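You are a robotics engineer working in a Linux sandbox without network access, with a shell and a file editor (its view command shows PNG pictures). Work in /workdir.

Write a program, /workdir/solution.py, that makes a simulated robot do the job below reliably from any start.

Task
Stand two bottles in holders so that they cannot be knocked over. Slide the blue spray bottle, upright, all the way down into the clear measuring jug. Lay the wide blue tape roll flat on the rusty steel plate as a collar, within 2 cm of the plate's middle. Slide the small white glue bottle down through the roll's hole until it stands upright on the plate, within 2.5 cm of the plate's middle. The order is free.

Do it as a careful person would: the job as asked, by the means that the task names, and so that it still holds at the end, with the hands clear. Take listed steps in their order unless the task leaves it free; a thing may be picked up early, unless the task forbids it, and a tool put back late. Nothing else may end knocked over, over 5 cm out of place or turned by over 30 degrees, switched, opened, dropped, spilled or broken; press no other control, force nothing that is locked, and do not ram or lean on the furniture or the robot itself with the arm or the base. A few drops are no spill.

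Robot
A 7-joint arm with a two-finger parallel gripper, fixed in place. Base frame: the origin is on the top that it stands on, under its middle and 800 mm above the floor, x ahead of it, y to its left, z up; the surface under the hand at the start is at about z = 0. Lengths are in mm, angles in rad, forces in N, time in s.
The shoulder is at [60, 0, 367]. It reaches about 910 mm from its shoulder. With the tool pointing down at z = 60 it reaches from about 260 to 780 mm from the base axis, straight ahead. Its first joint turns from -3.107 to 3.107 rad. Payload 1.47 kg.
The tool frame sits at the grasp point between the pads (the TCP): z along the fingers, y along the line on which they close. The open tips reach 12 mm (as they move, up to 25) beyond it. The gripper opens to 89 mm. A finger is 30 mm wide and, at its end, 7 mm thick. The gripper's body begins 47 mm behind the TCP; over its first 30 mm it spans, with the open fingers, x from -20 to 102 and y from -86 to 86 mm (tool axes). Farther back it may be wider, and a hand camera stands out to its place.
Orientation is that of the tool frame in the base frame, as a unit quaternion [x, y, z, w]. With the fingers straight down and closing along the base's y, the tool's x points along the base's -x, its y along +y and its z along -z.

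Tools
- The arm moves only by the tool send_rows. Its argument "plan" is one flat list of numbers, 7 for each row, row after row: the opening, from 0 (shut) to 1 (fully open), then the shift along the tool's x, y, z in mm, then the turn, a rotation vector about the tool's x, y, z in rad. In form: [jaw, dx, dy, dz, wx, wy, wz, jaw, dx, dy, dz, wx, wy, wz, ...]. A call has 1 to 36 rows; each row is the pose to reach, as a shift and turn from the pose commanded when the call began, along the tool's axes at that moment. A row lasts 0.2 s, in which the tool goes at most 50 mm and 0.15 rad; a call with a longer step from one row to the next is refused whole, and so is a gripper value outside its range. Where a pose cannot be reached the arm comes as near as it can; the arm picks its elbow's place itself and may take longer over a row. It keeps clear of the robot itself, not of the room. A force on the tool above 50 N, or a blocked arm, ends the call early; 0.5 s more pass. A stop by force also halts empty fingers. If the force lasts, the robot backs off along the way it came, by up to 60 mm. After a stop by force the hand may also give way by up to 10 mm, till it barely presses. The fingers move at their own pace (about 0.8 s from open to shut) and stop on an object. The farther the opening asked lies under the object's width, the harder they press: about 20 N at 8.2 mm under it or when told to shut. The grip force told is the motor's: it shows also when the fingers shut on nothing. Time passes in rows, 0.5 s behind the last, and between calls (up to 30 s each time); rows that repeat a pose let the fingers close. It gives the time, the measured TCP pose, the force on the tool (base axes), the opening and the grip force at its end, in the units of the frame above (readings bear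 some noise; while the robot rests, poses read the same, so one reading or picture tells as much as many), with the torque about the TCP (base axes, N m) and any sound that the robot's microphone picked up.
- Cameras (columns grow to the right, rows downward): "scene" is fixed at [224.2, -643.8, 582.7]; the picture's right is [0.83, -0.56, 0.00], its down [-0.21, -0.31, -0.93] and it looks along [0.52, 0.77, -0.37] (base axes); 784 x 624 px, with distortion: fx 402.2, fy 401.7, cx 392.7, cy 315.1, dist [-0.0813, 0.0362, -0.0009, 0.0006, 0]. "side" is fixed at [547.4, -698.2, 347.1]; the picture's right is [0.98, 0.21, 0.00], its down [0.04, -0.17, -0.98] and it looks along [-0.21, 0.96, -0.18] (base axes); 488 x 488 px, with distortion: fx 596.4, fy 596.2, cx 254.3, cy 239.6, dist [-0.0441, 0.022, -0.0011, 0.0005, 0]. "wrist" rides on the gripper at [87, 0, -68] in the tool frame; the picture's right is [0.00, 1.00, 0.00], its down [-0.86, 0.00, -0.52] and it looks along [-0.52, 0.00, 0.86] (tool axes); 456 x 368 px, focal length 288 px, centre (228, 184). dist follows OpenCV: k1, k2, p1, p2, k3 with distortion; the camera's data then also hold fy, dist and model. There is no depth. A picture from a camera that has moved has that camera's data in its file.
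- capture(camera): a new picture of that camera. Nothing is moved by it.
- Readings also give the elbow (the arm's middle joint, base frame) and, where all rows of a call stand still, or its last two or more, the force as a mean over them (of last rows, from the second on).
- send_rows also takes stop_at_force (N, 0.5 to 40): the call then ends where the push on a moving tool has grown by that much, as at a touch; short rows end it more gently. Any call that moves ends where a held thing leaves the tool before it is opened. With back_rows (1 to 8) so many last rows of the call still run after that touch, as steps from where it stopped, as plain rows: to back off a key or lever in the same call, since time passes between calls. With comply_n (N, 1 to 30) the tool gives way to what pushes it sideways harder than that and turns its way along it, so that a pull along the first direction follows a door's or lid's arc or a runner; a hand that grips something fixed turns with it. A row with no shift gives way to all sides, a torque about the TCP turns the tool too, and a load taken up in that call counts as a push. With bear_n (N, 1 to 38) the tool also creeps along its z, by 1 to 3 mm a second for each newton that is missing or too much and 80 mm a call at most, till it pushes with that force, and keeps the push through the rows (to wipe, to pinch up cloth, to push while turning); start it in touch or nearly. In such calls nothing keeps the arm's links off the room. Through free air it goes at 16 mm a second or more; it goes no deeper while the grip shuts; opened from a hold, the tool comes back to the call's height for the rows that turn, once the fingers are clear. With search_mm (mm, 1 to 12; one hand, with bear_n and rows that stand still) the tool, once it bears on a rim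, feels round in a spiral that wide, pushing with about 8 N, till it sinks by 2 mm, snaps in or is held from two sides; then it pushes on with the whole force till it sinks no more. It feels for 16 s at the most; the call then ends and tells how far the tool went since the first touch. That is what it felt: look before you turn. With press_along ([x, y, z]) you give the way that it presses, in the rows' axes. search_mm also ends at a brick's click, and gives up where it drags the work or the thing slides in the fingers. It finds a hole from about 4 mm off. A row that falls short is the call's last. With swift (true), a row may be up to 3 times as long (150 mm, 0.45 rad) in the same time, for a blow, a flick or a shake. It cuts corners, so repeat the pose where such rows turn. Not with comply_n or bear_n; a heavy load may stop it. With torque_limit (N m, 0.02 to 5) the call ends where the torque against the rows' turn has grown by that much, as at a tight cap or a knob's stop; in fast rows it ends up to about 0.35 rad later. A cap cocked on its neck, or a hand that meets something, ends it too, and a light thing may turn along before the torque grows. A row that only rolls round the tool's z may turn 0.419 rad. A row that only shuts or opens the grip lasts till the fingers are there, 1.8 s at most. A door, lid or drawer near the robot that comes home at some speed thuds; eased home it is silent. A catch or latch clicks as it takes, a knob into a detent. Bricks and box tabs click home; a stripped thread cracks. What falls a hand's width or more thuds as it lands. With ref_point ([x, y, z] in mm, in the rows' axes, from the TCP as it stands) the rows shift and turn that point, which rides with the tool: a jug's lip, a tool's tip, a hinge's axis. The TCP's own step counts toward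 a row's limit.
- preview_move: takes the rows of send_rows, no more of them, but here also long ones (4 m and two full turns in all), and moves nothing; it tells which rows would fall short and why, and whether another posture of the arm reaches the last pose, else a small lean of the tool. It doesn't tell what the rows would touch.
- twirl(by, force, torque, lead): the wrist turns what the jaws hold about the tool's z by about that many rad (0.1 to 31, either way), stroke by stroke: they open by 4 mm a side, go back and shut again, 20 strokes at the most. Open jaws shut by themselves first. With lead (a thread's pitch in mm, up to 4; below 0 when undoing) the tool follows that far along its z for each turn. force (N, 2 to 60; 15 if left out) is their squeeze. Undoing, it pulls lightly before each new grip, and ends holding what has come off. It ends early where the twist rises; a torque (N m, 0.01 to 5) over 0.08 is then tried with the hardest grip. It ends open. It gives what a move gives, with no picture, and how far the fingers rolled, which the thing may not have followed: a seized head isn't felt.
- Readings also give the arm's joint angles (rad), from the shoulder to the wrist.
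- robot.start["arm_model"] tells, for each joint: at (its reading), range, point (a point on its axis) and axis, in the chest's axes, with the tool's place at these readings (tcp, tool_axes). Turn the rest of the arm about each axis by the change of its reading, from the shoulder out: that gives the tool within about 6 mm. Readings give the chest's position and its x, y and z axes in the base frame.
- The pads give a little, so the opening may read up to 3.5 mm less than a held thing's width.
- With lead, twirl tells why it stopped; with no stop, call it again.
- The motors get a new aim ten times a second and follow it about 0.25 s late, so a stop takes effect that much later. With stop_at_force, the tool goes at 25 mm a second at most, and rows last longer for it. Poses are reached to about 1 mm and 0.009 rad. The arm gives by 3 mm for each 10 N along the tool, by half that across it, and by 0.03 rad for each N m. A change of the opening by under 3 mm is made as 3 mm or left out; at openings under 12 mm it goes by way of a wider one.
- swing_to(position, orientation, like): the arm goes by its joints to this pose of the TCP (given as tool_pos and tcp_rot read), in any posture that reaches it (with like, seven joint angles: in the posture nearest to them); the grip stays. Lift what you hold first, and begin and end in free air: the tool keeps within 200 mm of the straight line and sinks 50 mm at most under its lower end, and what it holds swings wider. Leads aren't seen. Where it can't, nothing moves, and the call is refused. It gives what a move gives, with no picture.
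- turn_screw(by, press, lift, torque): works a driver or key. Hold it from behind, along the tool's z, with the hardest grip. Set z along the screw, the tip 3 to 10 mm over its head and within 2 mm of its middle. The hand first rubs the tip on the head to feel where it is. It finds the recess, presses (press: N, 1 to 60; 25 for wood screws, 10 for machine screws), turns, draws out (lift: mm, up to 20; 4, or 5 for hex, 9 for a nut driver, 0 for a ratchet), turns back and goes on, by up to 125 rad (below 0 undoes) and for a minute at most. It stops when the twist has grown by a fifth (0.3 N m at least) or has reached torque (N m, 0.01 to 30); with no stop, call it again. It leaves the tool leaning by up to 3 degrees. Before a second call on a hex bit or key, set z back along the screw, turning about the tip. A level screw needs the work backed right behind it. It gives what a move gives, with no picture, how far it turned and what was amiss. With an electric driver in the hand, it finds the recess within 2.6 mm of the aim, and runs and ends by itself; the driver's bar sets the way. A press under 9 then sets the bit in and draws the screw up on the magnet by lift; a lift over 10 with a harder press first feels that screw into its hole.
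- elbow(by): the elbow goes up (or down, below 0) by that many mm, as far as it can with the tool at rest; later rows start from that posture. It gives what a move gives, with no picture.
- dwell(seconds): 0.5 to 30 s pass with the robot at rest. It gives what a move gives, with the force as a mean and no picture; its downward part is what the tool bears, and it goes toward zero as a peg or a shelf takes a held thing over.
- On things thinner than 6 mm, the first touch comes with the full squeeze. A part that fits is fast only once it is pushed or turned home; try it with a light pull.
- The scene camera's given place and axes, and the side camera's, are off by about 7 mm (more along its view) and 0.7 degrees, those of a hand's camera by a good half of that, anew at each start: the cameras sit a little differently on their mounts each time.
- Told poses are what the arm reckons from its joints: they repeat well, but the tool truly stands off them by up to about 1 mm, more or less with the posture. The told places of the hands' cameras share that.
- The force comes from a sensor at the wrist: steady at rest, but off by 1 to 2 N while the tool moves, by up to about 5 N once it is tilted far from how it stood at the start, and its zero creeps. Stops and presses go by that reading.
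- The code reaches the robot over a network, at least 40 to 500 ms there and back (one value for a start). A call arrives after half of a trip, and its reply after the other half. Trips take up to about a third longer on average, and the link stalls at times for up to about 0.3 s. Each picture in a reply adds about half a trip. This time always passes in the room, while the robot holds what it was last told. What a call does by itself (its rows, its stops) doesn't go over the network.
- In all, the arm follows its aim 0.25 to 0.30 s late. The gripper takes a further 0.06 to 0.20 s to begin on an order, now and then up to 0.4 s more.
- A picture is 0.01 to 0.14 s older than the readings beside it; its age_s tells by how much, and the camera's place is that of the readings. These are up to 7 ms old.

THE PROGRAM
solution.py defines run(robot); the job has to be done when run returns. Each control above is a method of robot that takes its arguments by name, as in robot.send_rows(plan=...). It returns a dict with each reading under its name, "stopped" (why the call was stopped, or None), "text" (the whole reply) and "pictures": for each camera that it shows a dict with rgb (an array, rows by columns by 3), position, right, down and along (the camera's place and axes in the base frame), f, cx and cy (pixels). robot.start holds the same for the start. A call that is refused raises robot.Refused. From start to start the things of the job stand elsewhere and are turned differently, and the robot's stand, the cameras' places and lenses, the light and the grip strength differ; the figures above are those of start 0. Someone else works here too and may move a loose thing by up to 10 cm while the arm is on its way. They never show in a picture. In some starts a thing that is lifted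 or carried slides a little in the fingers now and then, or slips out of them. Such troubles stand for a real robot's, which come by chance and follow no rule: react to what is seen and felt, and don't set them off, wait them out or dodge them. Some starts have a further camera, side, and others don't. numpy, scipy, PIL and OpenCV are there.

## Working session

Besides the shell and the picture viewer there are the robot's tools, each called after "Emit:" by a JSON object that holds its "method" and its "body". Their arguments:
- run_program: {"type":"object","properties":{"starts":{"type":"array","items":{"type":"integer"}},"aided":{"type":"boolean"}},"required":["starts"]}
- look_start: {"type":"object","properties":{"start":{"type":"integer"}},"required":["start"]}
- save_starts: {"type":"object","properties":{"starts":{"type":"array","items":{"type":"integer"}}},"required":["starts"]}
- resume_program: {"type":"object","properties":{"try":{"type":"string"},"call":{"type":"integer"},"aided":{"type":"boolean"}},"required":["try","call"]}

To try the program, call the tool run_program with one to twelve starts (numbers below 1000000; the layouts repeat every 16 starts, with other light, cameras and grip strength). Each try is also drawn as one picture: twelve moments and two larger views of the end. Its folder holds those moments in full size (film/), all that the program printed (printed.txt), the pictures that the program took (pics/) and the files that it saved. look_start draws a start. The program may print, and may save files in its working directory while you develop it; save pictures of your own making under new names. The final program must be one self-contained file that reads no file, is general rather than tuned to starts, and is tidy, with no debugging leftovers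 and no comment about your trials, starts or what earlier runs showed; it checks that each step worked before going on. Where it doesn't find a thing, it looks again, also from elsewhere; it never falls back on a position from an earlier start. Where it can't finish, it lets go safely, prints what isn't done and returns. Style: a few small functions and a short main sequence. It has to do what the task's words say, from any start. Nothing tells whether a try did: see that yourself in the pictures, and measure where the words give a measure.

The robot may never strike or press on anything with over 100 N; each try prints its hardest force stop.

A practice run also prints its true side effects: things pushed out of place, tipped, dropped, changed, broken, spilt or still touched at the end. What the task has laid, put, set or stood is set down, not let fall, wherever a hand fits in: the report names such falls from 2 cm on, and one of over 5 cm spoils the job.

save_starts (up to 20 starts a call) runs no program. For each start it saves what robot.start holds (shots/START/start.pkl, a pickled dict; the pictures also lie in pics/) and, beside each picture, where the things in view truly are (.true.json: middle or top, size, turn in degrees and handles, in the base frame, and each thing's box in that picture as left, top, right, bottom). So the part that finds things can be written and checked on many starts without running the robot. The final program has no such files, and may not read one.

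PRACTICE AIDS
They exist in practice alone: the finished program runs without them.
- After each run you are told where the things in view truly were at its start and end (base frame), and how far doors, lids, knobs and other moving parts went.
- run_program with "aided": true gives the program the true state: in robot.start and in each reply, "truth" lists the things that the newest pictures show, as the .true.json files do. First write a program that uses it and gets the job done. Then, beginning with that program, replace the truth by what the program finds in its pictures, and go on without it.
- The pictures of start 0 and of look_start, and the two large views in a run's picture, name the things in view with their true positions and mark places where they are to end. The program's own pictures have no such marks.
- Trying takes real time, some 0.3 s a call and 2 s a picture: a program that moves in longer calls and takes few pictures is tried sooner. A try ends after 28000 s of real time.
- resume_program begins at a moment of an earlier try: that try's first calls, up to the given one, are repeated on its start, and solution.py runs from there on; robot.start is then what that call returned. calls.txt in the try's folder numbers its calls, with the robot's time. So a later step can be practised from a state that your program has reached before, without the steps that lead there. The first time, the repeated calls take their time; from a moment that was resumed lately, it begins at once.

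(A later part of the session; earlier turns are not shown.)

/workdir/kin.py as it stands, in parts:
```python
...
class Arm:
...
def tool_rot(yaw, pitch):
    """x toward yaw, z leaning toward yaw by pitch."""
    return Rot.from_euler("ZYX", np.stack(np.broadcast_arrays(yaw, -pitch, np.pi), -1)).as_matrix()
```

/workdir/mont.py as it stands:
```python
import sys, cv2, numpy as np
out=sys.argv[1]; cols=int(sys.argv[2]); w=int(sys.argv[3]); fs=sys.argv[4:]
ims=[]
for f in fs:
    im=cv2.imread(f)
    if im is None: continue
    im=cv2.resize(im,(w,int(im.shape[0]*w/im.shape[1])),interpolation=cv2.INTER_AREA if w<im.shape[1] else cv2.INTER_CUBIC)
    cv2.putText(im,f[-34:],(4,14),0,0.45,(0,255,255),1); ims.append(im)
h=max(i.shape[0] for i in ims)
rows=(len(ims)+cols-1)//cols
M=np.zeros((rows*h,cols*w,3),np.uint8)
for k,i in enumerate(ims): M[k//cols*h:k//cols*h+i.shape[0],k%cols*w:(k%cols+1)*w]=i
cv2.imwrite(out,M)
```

```bash
cd /workdir; cat > mv.py <<'E'

def wrap(a):
    return (a + np.pi) % (2 * np.pi) - np.pi

def pose_of(r):
    R = Rot.from_quat(r["tcp_rot"]).as_matrix()
    yaw = np.arctan2(R[0, 1], -R[1, 1])
    pitch = np.arctan2(R[2, 0], -R[2, 2])
    return np.array([*r["tool_pos"], yaw, pitch]), R

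def polar(p):
    az = np.arctan2(p[1], p[0] - 60)
    return np.array([np.hypot(p[0] - 60, p[1]), az, p[2], wrap(p[3] - az), p[4]])

class Hand:
    def __init__(self, robot):
        self.robot, self.r, self.jaw = robot, robot.start, 1.0
        self.arm = Arm(robot.start)
    def go(self, goal, speed=40, **kw):
        a, b = polar(pose_of(self.r)[0]), polar(goal)
        d = b - a
        n = int(max(np.linalg.norm([d[0], d[1] * max(a[0], b[0]), d[2]]) / speed, np.hypot(d[1] + d[3], d[4]) / 0.12)) + 1
        path = a + np.outer(np.arange(1, n + 1) / n, d)
        for part in np.array_split(path, (n + 29) // 30):
            p, R = pose_of(self.r)
            pos = np.c_[60 + part[:, 0] * np.cos(part[:, 1]), part[:, 0] * np.sin(part[:, 1]), part[:, 2]]
            turn = Rot.from_matrix(R.T @ tool_rot(part[:, 1] + part[:, 3], part[:, 4])).as_rotvec()
            rows = np.c_[np.full(len(part), self.jaw), (pos - p[:3]) @ R, turn]
            self.r = self.robot.send_rows(plan=rows.ravel().tolist(), **kw)
            if self.r["stopped"]: print('STOP', self.r['text']); break
        print('go', np.round(goal, 2), 'err', np.round(pose_of(self.r)[0] - goal, 3), self.r['joint angles'], self.r['t'], self.r['ft_force'])
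E
cat kin.py mv.py > solution.py; cat >> solution.py <<'E'

import pickle, time
LOG=[]
def snap(robot,tag,cam='wrist'):
    r=robot.capture(camera=cam)
    LOG.append((tag,dict(r)))
    return r
def run(robot):
    H=Hand(robot)
    T={t['name']:t for t in robot.start['truth']}
    p=pose_of(H.r)[0]; p[2]=480; H.go(p)
    for a in (90,60,30,0,-30,-60):
        a=np.radians(a)
        H.go(np.array([60+330*np.cos(a),330*np.sin(a),540,a,np.radians(52)]))
        r=snap(robot,'survey')
    print(r['text'], r.keys())
    def look(name,h,dist,el,das):
        c=np.array(T[name]['centre'][:2]+[h])
        az=np.arctan2(c[1],c[0]-60)
        for da in das:
            a=az+np.radians(da); R=tool_rot(a,np.radians(el+31.3))
            along=R@[-0.52,0,0.854]
            pos=c-along*dist-R@[87,0,-68]
            H.go(np.array([*pos,a,np.radians(el+31.3)])); snap(robot,name)
    H.go(np.array([400,200,540,0.5,0.6]))
    look('spray bottle',200,250,0,[0])
    look('measuring jug',100,330,0,[0])
    look('measuring jug',100,330,25,[-40,0,40])
    look('masking tape',20,400,0,[0])
    look('glue bottle',80,330,20,[-30,30])
    look('steel plate',10,400,15,[-20,20])
    pickle.dump(LOG,open('log.pkl','wb'))
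E
```

```text
(no output)
```

Emit:
{"method": "run_program", "body": {"starts": [0], "aided": true}}

```text
start 0: the program ran to its end; ended at 51 s after 34 calls; force stops 0; side effects: none; picture: runs/004_start0/film.png
truly, at the start (base frame, mm): spray bottle middle [315.0, 193.0, 112.0], turned 27.0 degrees; measuring jug middle [614.0, 112.0, 73.0], turned -85.0 degrees; masking tape middle [486.0, 291.0, 13.0], turned -53.0 degrees; steel plate middle [542.0, 542.0, 6.0], turned -170.0 degrees; glue bottle middle [443.0, 392.0, 62.0], turned 155.0 degrees; spray bottle trigger middle [287.0, 179.0, 180.0], turned to -0.0 degrees (shut 0.0, open 20.0); lot card middle [385.0, 39.0, 1.0], turned -118.0 degrees; rubber stamp middle [453.0, -71.0, 39.0], turned -157.0 degrees; ink pad middle [297.0, -113.0, 8.0], turned -135.0 degrees
truly, at the end (base frame, mm): spray bottle middle [315.0, 193.0, 112.0], turned 27.0 degrees; measuring jug middle [614.0, 112.0, 73.0], turned -85.0 degrees; masking tape middle [486.0, 291.0, 13.0], turned -53.0 degrees; steel plate middle [542.0, 542.0, 6.0], turned -170.0 degrees; glue bottle middle [443.0, 392.0, 62.0], turned 155.0 degrees; pail handle middle [776.0, 524.0, 223.0], turned to -0.0 degrees (shut 0.0, open 237.0); spray bottle trigger middle [287.0, 179.0, 180.0], turned to -0.0 degrees (shut 0.0, open 20.0); perforated steel strip middle [927.0, 500.0, 227.0], turned -137.0 degrees
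truly, parts that move: spray bottle trigger turns from 0 (shut) to 20 (open) degrees: -0 at the start, -0 to -0 on the way, -0 at the end; pail handle turns from 0 (shut) to 237 (open) degrees: -0 at the start, -0 to -0 on the way, -0 at the end
r [ 0.412 -0.5    1.1   -0.003  0.006] [-0.047, -1.237, 0.297, 2.623, 0.7, 0.909, -0.536] 10.0 [-1.4, -0.1, 0.4]
go [390.     0.   540.     0.     0.91] err [-0.5    0.4    0.2    0.002 -0.005] [-0.339, -1.185, 0.192, 2.642, 0.45, 0.808, -0.344] 12.1 [-1.2, 0.0, 0.0]
go [ 3.4579e+02 -1.6500e+02  5.4000e+02 -5.2000e-01  9.1000e-01] err [-0.588  0.4    0.2   -0.001  0.002] [-0.524, -1.164, 0.002, 2.667, -0.003, 0.731, 0.0] 14.2 [-0.6, 0.5, -0.1]
go [ 225.   -285.79  540.     -1.05    0.91] err [-0.1    0.288 -0.2    0.001  0.002] [-0.674, -1.196, -0.213, 2.646, -0.494, 0.813, 0.377] 16.3 [0.5, 0.8, 0.2]
taken dict_keys(['stopped', 'text', 'taken', 'truth', 'pictures'])
go [4.0e+02 2.0e+02 5.4e+02 5.0e-01 6.0e-01] err [0.2   0.3   1.4   0.004 0.002] [0.401, -0.709, 0.094, 2.274, 0.082, 0.972, -0.038] 20.6 [-0.9, -0.2, 0.3]
go [284.02 169.56 346.66   0.65   0.55] err [ 0.676  0.645 -0.563 -0.004  0.006] [0.562, -1.265, 0.094, 3.025, 0.138, 0.834, -0.093] 22.6 [-1.0, -0.5, 0.3]
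go [5.7597e+02 1.0431e+02 3.2665e+02 2.0000e-01 5.5000e-01] err [-0.973  0.488 -1.452  0.002 -0.005] [0.178, -0.096, 0.023, 2.384, 0.0, 0.314, 0.0] 26.2 [-0.9, 0.1, 0.1]
go [499.   174.63 289.02  -0.5    0.98] err [ 3.03e-01 -3.25e-01  1.08e+00 -1.00e-03 -5.00e-03] [-0.157, -0.087, 0.826, 2.452, -1.335, 0.84, 2.19] 28.7 [-0.7, 1.1, 0.3]
go [4.8565e+02 8.6050e+01 2.8902e+02 2.0000e-01 9.8000e-01] err [-8.480e-01  2.448e+00  8.000e-02 -1.300e-02 -2.000e-03] [0.208, -0.293, -0.01, 2.602, -3.051, 0.148, 3.051] 31.1 [-1.4, 0.3, 0.2]
go [532.36   9.62 289.02   0.9    0.98] err [ 1.444 -1.819 -0.42   0.012  0.005] [1.295, -1.44, -1.587, 2.475, -1.023, 0.539, -0.576] 37.2 [-1.7, -0.4, 0.9]
go [454.   269.14 316.64   0.6    0.55] err [-0.802  0.658 -0.742 -0.003  0.002] [1.716, -0.524, -1.121, 2.485, -1.002, 0.511, 0.724] 39.7 [-0.9, 0.3, 0.1]
go [3.3326e+02 3.6122e+02 2.7971e+02 2.7000e-01 9.0000e-01] err [ 1.542e+00 -2.524e+00 -7.140e-01  8.000e-03 -2.000e-03] [1.637, -0.23, -0.524, 2.601, -1.581, 0.709, 2.101] 42.3 [-1.6, -0.1, 0.1]
go [414.78 281.57 279.71   1.32   0.9 ] err [-1.281  0.628  0.386 -0.003  0.003] [2.133, -0.705, -1.681, 2.227, -2.93, -0.319, 1.864] 45.2 [-0.8, -0.5, 0.8]
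go [441.49 487.76 286.5    0.49   0.81] err [ 1.106 -0.462 -0.304 -0.    -0.004] [3.018, -0.59, -1.913, 2.053, -1.71, 0.763, 1.663] 47.8 [-1.5, -0.5, 0.0]
go [499.87 435.85 286.5    1.19   0.81] err [-0.471  0.253 -0.204 -0.001 -0.   ] [2.618, -0.913, -1.847, 2.061, -1.335, 0.279, 0.361] 50.8 [-1.1, -0.4, 0.5]
```

```bash
cd /workdir; ls runs/* | head -40; cat runs/004*/printed.txt
```

```text
runs/003_start0:
calls.txt
film
film.png
pics
printed.txt
solution.py

runs/004_start0:
calls.txt
film
film.png
log.pkl
pics
printed.txt
solution.py
go [292.4  260.5  480.    -3.14  -0.  ] err [-0.1   -1.     0.1   -0.    -0.002] [0.747, -0.422, 0.073, 2.011, 0.026, 1.552, -2.33] 2.1 [-0.3, 0.0, 0.0]
go [ 60.   330.   540.     1.57   0.91] err [ 0.7    0.2    0.1   -0.001  0.01 ] [0.602, -1.365, 0.387, 2.583, 1.023, 1.199, -0.775] 6.0 [-1.0, -0.8, 0.9]
go [225.   285.79 540.     1.05   0.91] err [-0.2   -0.088  1.1    0.003 -0.005] [0.29, -1.281, 0.347, 2.592, 0.859, 1.047, -0.66] 8.0 [-1.3, -0.6, 0.8]
go [3.4579e+02 1.6500e+02 5.4000e+02 5.2000e-01 9.1000e-01] err [ 0.412 -0.5    1.1   -0.003  0.006] [-0.047, -1.237, 0.297, 2.623, 0.7, 0.909, -0.536] 10.0 [-1.4, -0.1, 0.4]
go [390.     0.   540.     0.     0.91] err [-0.5    0.4    0.2    0.002 -0.005] [-0.339, -1.185, 0.192, 2.642, 0.45, 0.808, -0.344] 12.1 [-1.2, 0.0, 0.0]
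go [ 3.4579e+02 -1.6500e+02  5.4000e+02 -5.2000e-01  9.1000e-01] err [-0.588  0.4    0.2   -0.001  0.002] [-0.524, -1.164, 0.002, 2.667, -0.003, 0.731, 0.0] 14.2 [-0.6, 0.5, -0.1]
go [ 225.   -285.79  540.     -1.05    0.91] err [-0.1    0.288 -0.2    0.001  0.002] [-0.674, -1.196, -0.213, 2.646, -0.494, 0.813, 0.377] 16.3 [0.5, 0.8, 0.2]
taken dict_keys(['stopped', 'text', 'taken', 'truth', 'pictures'])
go [4.0e+02 2.0e+02 5.4e+02 5.0e-01 6.0e-01] err [0.2   0.3   1.4   0.004 0.002] [0.401, -0.709, 0.094, 2.274, 0.082, 0.972, -0.038] 20.6 [-0.9, -0.2, 0.3]
go [284.02 169.56 346.66   0.65   0.55] err [ 0.676  0.645 -0.563 -0.004  0.006] [0.562, -1.265, 0.094, 3.025, 0.138, 0.834, -0.093] 22.6 [-1.0, -0.5, 0.3]
go [5.7597e+02 1.0431e+02 3.2665e+02 2.0000e-01 5.5000e-01] err [-0.973  0.488 -1.452  0.002 -0.005] [0.178, -0.096, 0.023, 2.384, 0.0, 0.314, 0.0] 26.2 [-0.9, 0.1, 0.1]
go [499.   174.63 289.02  -0.5    0.98] err [ 3.03e-01 -3.25e-01  1.08e+00 -1.00e-03 -5.00e-03] [-0.157, -0.087, 0.826, 2.452, -1.335, 0.84, 2.19] 28.7 [-0.7, 1.1, 0.3]
go [4.8565e+02 8.6050e+01 2.8902e+02 2.0000e-01 9.8000e-01] err [-8.480e-01  2.448e+00  8.000e-02 -1.300e-02 -2.000e-03] [0.208, -0.293, -0.01, 2.602, -3.051, 0.148, 3.051] 31.1 [-1.4, 0.3, 0.2]
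go [532.36   9.62 289.02   0.9    0.98] err [ 1.444 -1.819 -0.42   0.012  0.005] [1.295, -1.44, -1.587, 2.475, -1.023, 0.539, -0.576] 37.2 [-1.7, -0.4, 0.9]
go [454.   269.14 316.64   0.6    0.55] err [-0.802  0.658 -0.742 -0.003  0.002] [1.716, -0.524, -1.121, 2.485, -1.002, 0.511, 0.724] 39.7 [-0.9, 0.3, 0.1]
go [3.3326e+02 3.6122e+02 2.7971e+02 2.7000e-01 9.0000e-01] err [ 1.542e+00 -2.524e+00 -7.140e-01  8.000e-03 -2.000e-03] [1.637, -0.23, -0.524, 2.601, -1.581, 0.709, 2.101] 42.3 [-1.6, -0.1, 0.1]
go [414.78 281.57 279.71   1.32   0.9 ] err [-1.281  0.628  0.386 -0.003  0.003] [2.133, -0.705, -1.681, 2.227, -2.93, -0.319, 1.864] 45.2 [-0.8, -0.5, 0.8]
go [441.49 487.76 286.5    0.49   0.81] err [ 1.106 -0.462 -0.304 -0.    -0.004] [3.018, -0.59, -1.913, 2.053, -1.71, 0.763, 1.663] 47.8 [-1.5, -0.5, 0.0]
go [499.87 435.85 286.5    1.19   0.81] err [-0.471  0.253 -0.204 -0.001 -0.   ] [2.618, -0.913, -1.847, 2.061, -1.335, 0.279, 0.361] 50.8 [-1.1, -0.4, 0.5]
```

```bash
cd /workdir; ls runs/004_start0/pics | head -8; python3 mont.py v/a.png 4 456 runs/004_start0/pics/*wrist.png; cat runs/004_start0/calls.txt | head -8; python3 -c "
import pickle
L=pickle.load(open('runs/004_start0/log.pkl','rb'));r=L[0][1];print(r['taken'],r['text'],{k:v for k,v in r['pictures']['wrist'].items() if k!='rgb'})"
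```

```text
000_scene.json
000_scene.png
000_side.json
000_side.png
000_wrist.json
000_wrist.png
004_wrist.json
004_wrist.png
1 2.1 s send_rows
2 6.0 s send_rows
3 6.2 s capture
4 8.0 s send_rows
5 8.2 s capture
6 10.0 s send_rows
7 10.2 s capture
8 12.1 s send_rows
 taken {'position': array([ 60.8, 329.5, 648.5]), 'right': array([ 1.0e+00,  9.0e-04, -1.9e-03]), 'down': array([ 2.000e-04, -9.318e-01, -3.630e-01]), 'along': array([-0.0022,  0.363 , -0.9318]), 'f': 288.4, 'cx': 228.0, 'cy': 184.0, 'age_s': 0.045}
```

View /workdir/v/a.png

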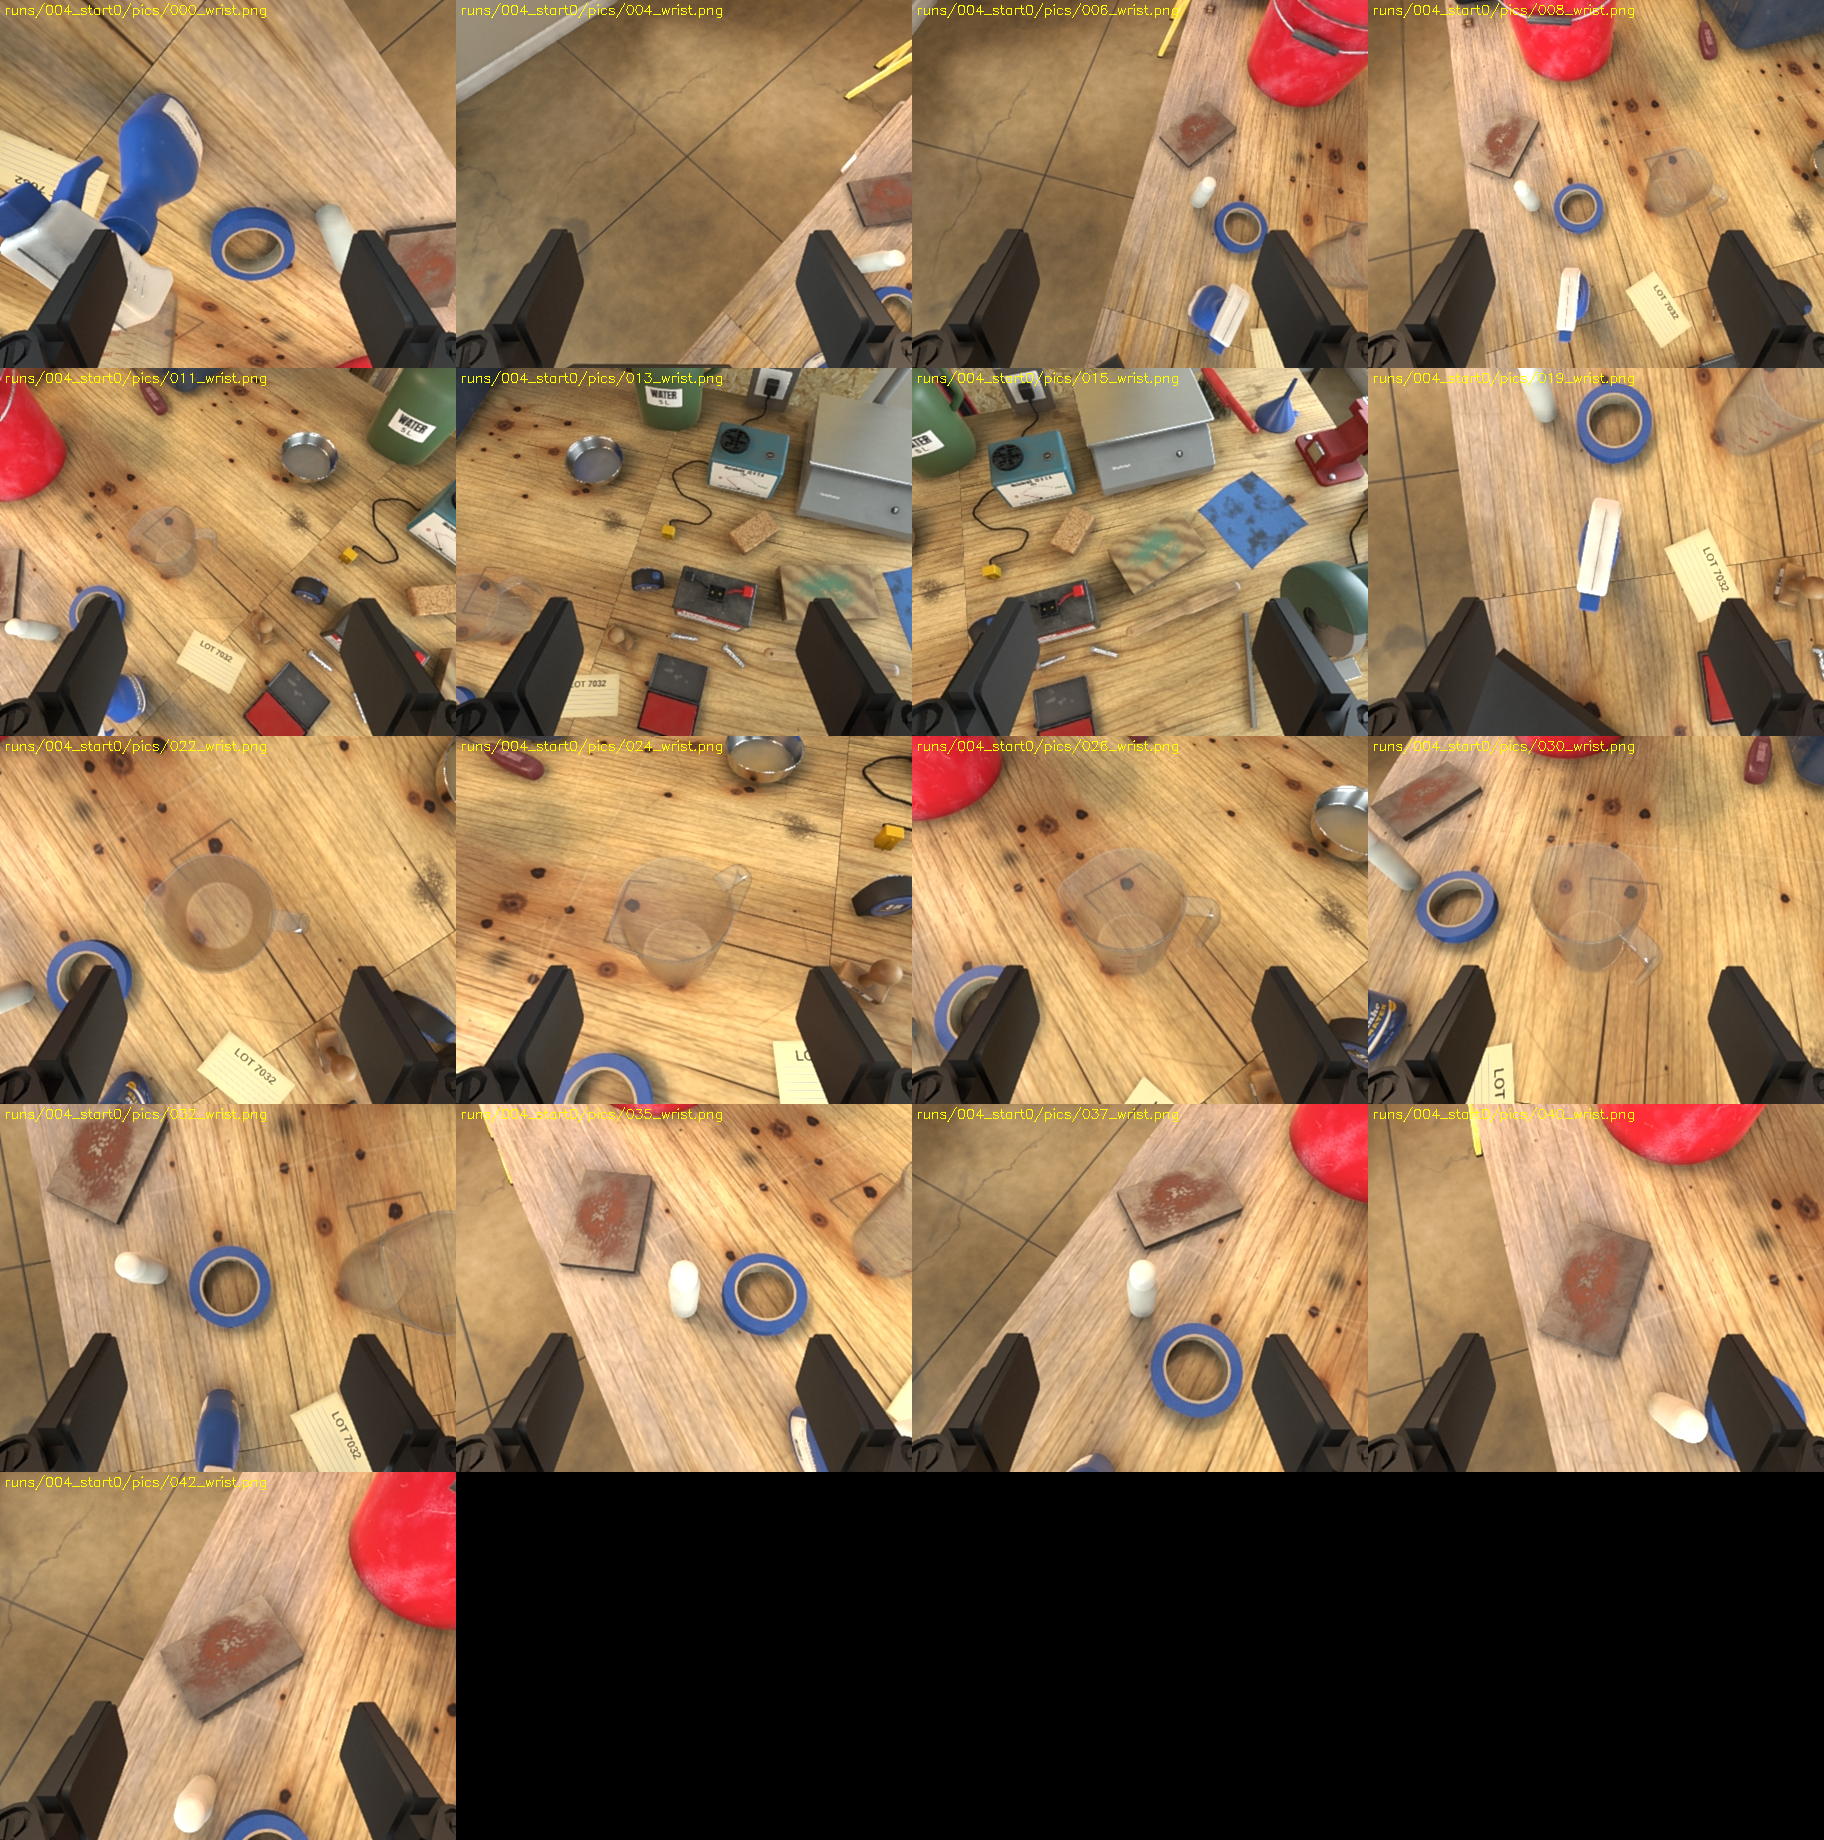

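```bash
cd /workdir; cat > t2.py <<'E'
import pickle, json, glob, numpy as np, cv2
def proj(p,P):
    d=P-p['position']; x=d@p['right']; y=d@p['down']; z=d@p['along']; x=x/z;y=y/z
    k=p.get('dist',np.zeros(5)); r2=x*x+y*y; s=1+k[0]*r2+k[1]*r2*r2
    xd=x*s+2*k[2]*x*y+k[3]*(r2+2*x*x); yd=y*s+k[2]*(r2+2*y*y)+2*k[3]*x*y
    return p['f']*xd+p['cx'], p.get('fy',p['f'])*yd+p['cy']
def truth(s):
    th={}
    for f in glob.glob(f'shots/{s}/pics/*.true.json'):
        for t in json.load(open(f))['things']: th[t['name']]=t
    return th
def rect(s,name,useyaw,W,Ht,k=3.5,cam='side',dyaw=0):
    p=pickle.load(open(f'shots/{s}/start.pkl','rb'))['pictures'][cam]; t=truth(s)[name]
    c=np.array(t['centre'][:2]+[0.]); d=c-p['position']
    a=np.radians(t['yaw']+dyaw) if useyaw else np.arctan2(d[1],d[0])-np.pi/2
    u,z=np.meshgrid(np.arange(-W,W,1/k),np.arange(Ht,-25,-1/k))
    P=c+u[...,None]*[np.cos(a),np.sin(a),0]+z[...,None]*[0,0,1]
    x,y=proj(p,P); im=cv2.remap(p['rgb'][...,::-1].copy(),x.astype('f4'),y.astype('f4'),cv2.INTER_CUBIC)
    for g in range(-W//10*10,W,10): cv2.line(im,(int((g+W)*k),0),(int((g+W)*k),2000 if g%50==0 else 10),(0,255,0),1)
    for g in range(0,Ht,10):
        cv2.line(im,(0,int((Ht-g)*k)),(2000 if g%50==0 else 10,int((Ht-g)*k)),(0,255,0),1)
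    cv2.putText(im,str(s),(20,30),0,0.7,(0,255,255),2)
    return im
if __name__=='__main__':
    sc=[]
    for s in list(range(22))+list(range(23,32)):
        p=pickle.load(open(f'shots/{s}/start.pkl','rb'))['pictures']['side']; T=truth(s); o=[s]
        for n in ('spray bottle','glue bottle','measuring jug'):
            t=T[n]; d=np.array(t['centre'])-p['position']; o+=[round(p['f']/np.linalg.norm(d),2), round(abs(np.sin(np.arctan2(d[1],d[0])-np.radians(t['yaw']))),2)]
        sc.append(o)
    b=sorted(sc,key=lambda o:-o[1]*o[2]**4)[:2]; c=sorted(sc,key=lambda o:-o[1]*(1-o[2])**2)[:1]; g=sorted(sc,key=lambda o:-o[3])[:1];j=sorted(sc,key=lambda o:-o[5]*o[6])[:1]
    cv2.imwrite('v/a.png',np.hstack([rect(o[0],'spray bottle',1,70,250) for o in b]+[rect(o[0],'spray bottle',1,40,250,dyaw=90) for o in c]+[rect(o[0],'glue bottle',0,40,250) for o in g]))
E
python3 t2.py
```

```text
(no output)
```

View /workdir/v/a.png

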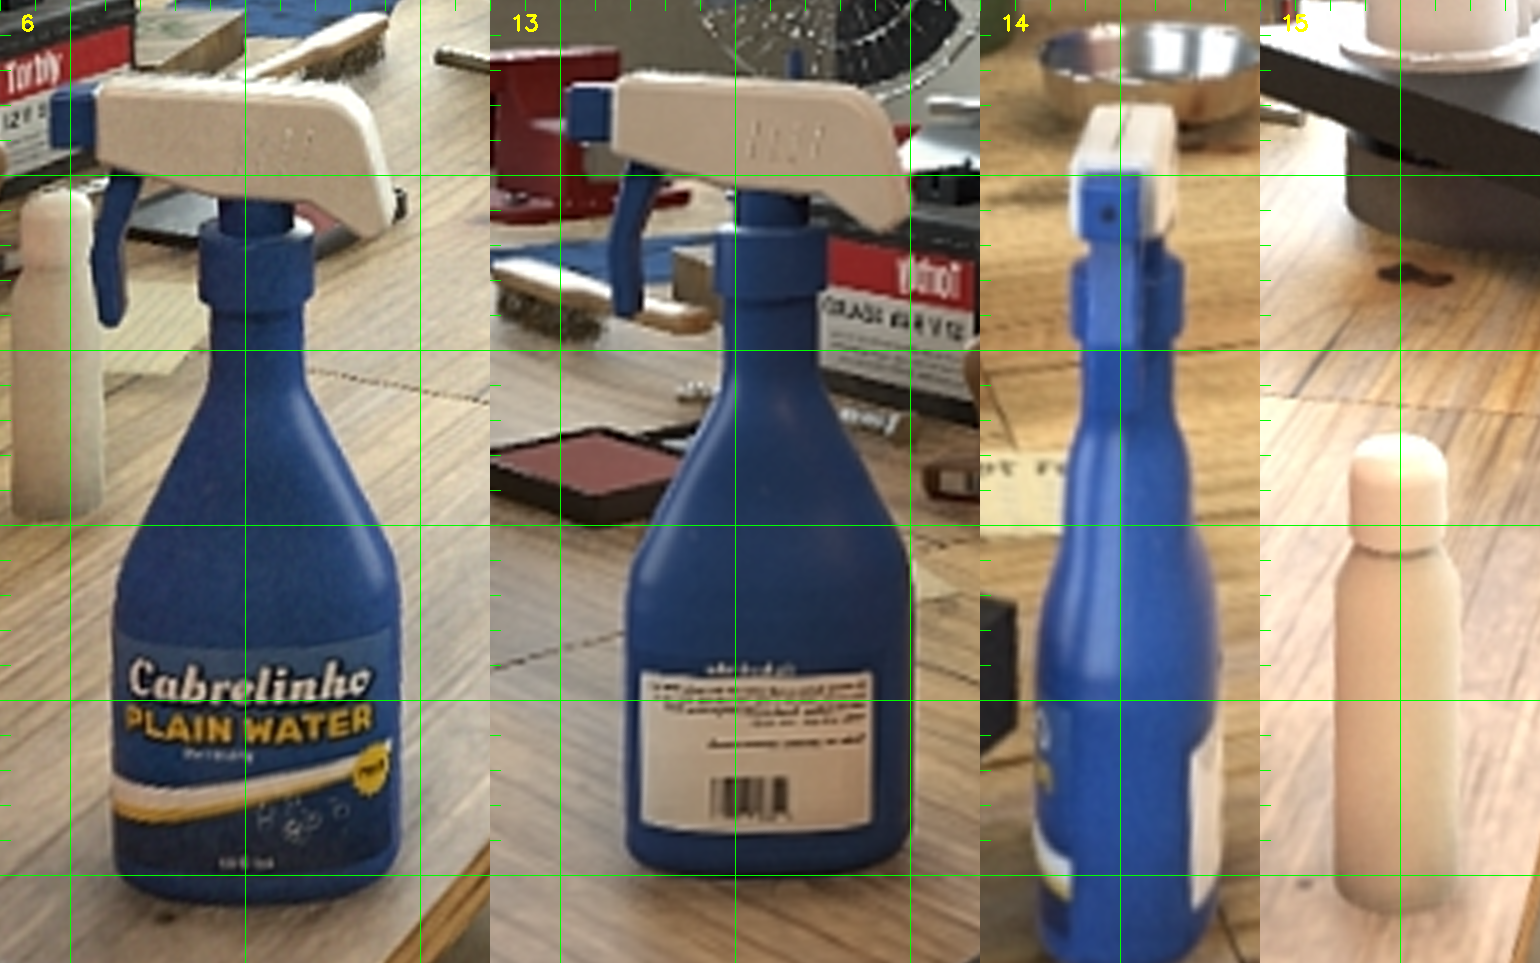

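```bash
cd /workdir; cat > t3.py <<'E'
from t2 import *
def hand(s,a,k=2.2,W=150,top=420):
    d=pickle.load(open(f'shots/{s}/start.pkl','rb')); p=d['pictures']['side']; c=np.array(d['tool_pos'])
    u,z=np.meshgrid(np.arange(-W,W,1/k),np.arange(top,-40,-1/k))
    P=c+u[...,None]*[np.cos(a),np.sin(a),0]+z[...,None]*[0,0,1]
    x,y=proj(p,P); im=cv2.remap(p['rgb'][...,::-1].copy(),x.astype('f4'),y.astype('f4'),cv2.INTER_CUBIC)
    for g in range(-W,W,10): cv2.line(im,(int((g+W)*k),0),(int((g+W)*k),2000 if g%50==0 else 10),(0,255,0) if g else (0,0,255),1)
    for g in range(0,top,10): cv2.line(im,(0,int((top-g)*k)),(2000 if g%50==0 else 10,int((top-g)*k)),(0,255,0) if g else (0,0,255),1)
    return im
p=pickle.load(open('shots/6/start.pkl','rb'))['pictures']['side'];print(p['along'])
cv2.imwrite('v/a.png',np.hstack([hand(0,np.pi),hand(6,np.pi/2),hand(1,np.pi/2)]))
L=pickle.load(open('runs/004_start0/log.pkl','rb'))
p=[r for t,r in L if t=='measuring jug'][0]['pictures']['wrist']
def top(p,c,z,W=110,k=3):
    u,v=np.meshgrid(np.arange(-W,W,1/k),np.arange(W,-W,-1/k)); x,y=proj(p,np.stack([c[0]+u,c[1]+v,0*u+z],-1))
    im=cv2.remap(p['rgb'][...,::-1].copy(),x.astype('f4')-.5,y.astype('f4')-.5,cv2.INTER_CUBIC)
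    for g in range(-W,W,10):
        cv2.line(im,(int((g+W)*k),0),(int((g+W)*k),2000 if g%50==0 else 10),(0,255,0),1);cv2.line(im,(0,int((g+W)*k)),(2000 if g%50==0 else 10,int((g+W)*k)),(0,255,0),1)
    return im
q=[r for t,r in L if t=='masking tape'][0]['pictures']['wrist']
cv2.imwrite('v/b.png',np.hstack([top(p,(613,127),145),top(p,(613,127),2),top(q,(486,291),25)]))
E
python3 t3.py
```

```text
[-0.9409 -0.0683 -0.3319]
```

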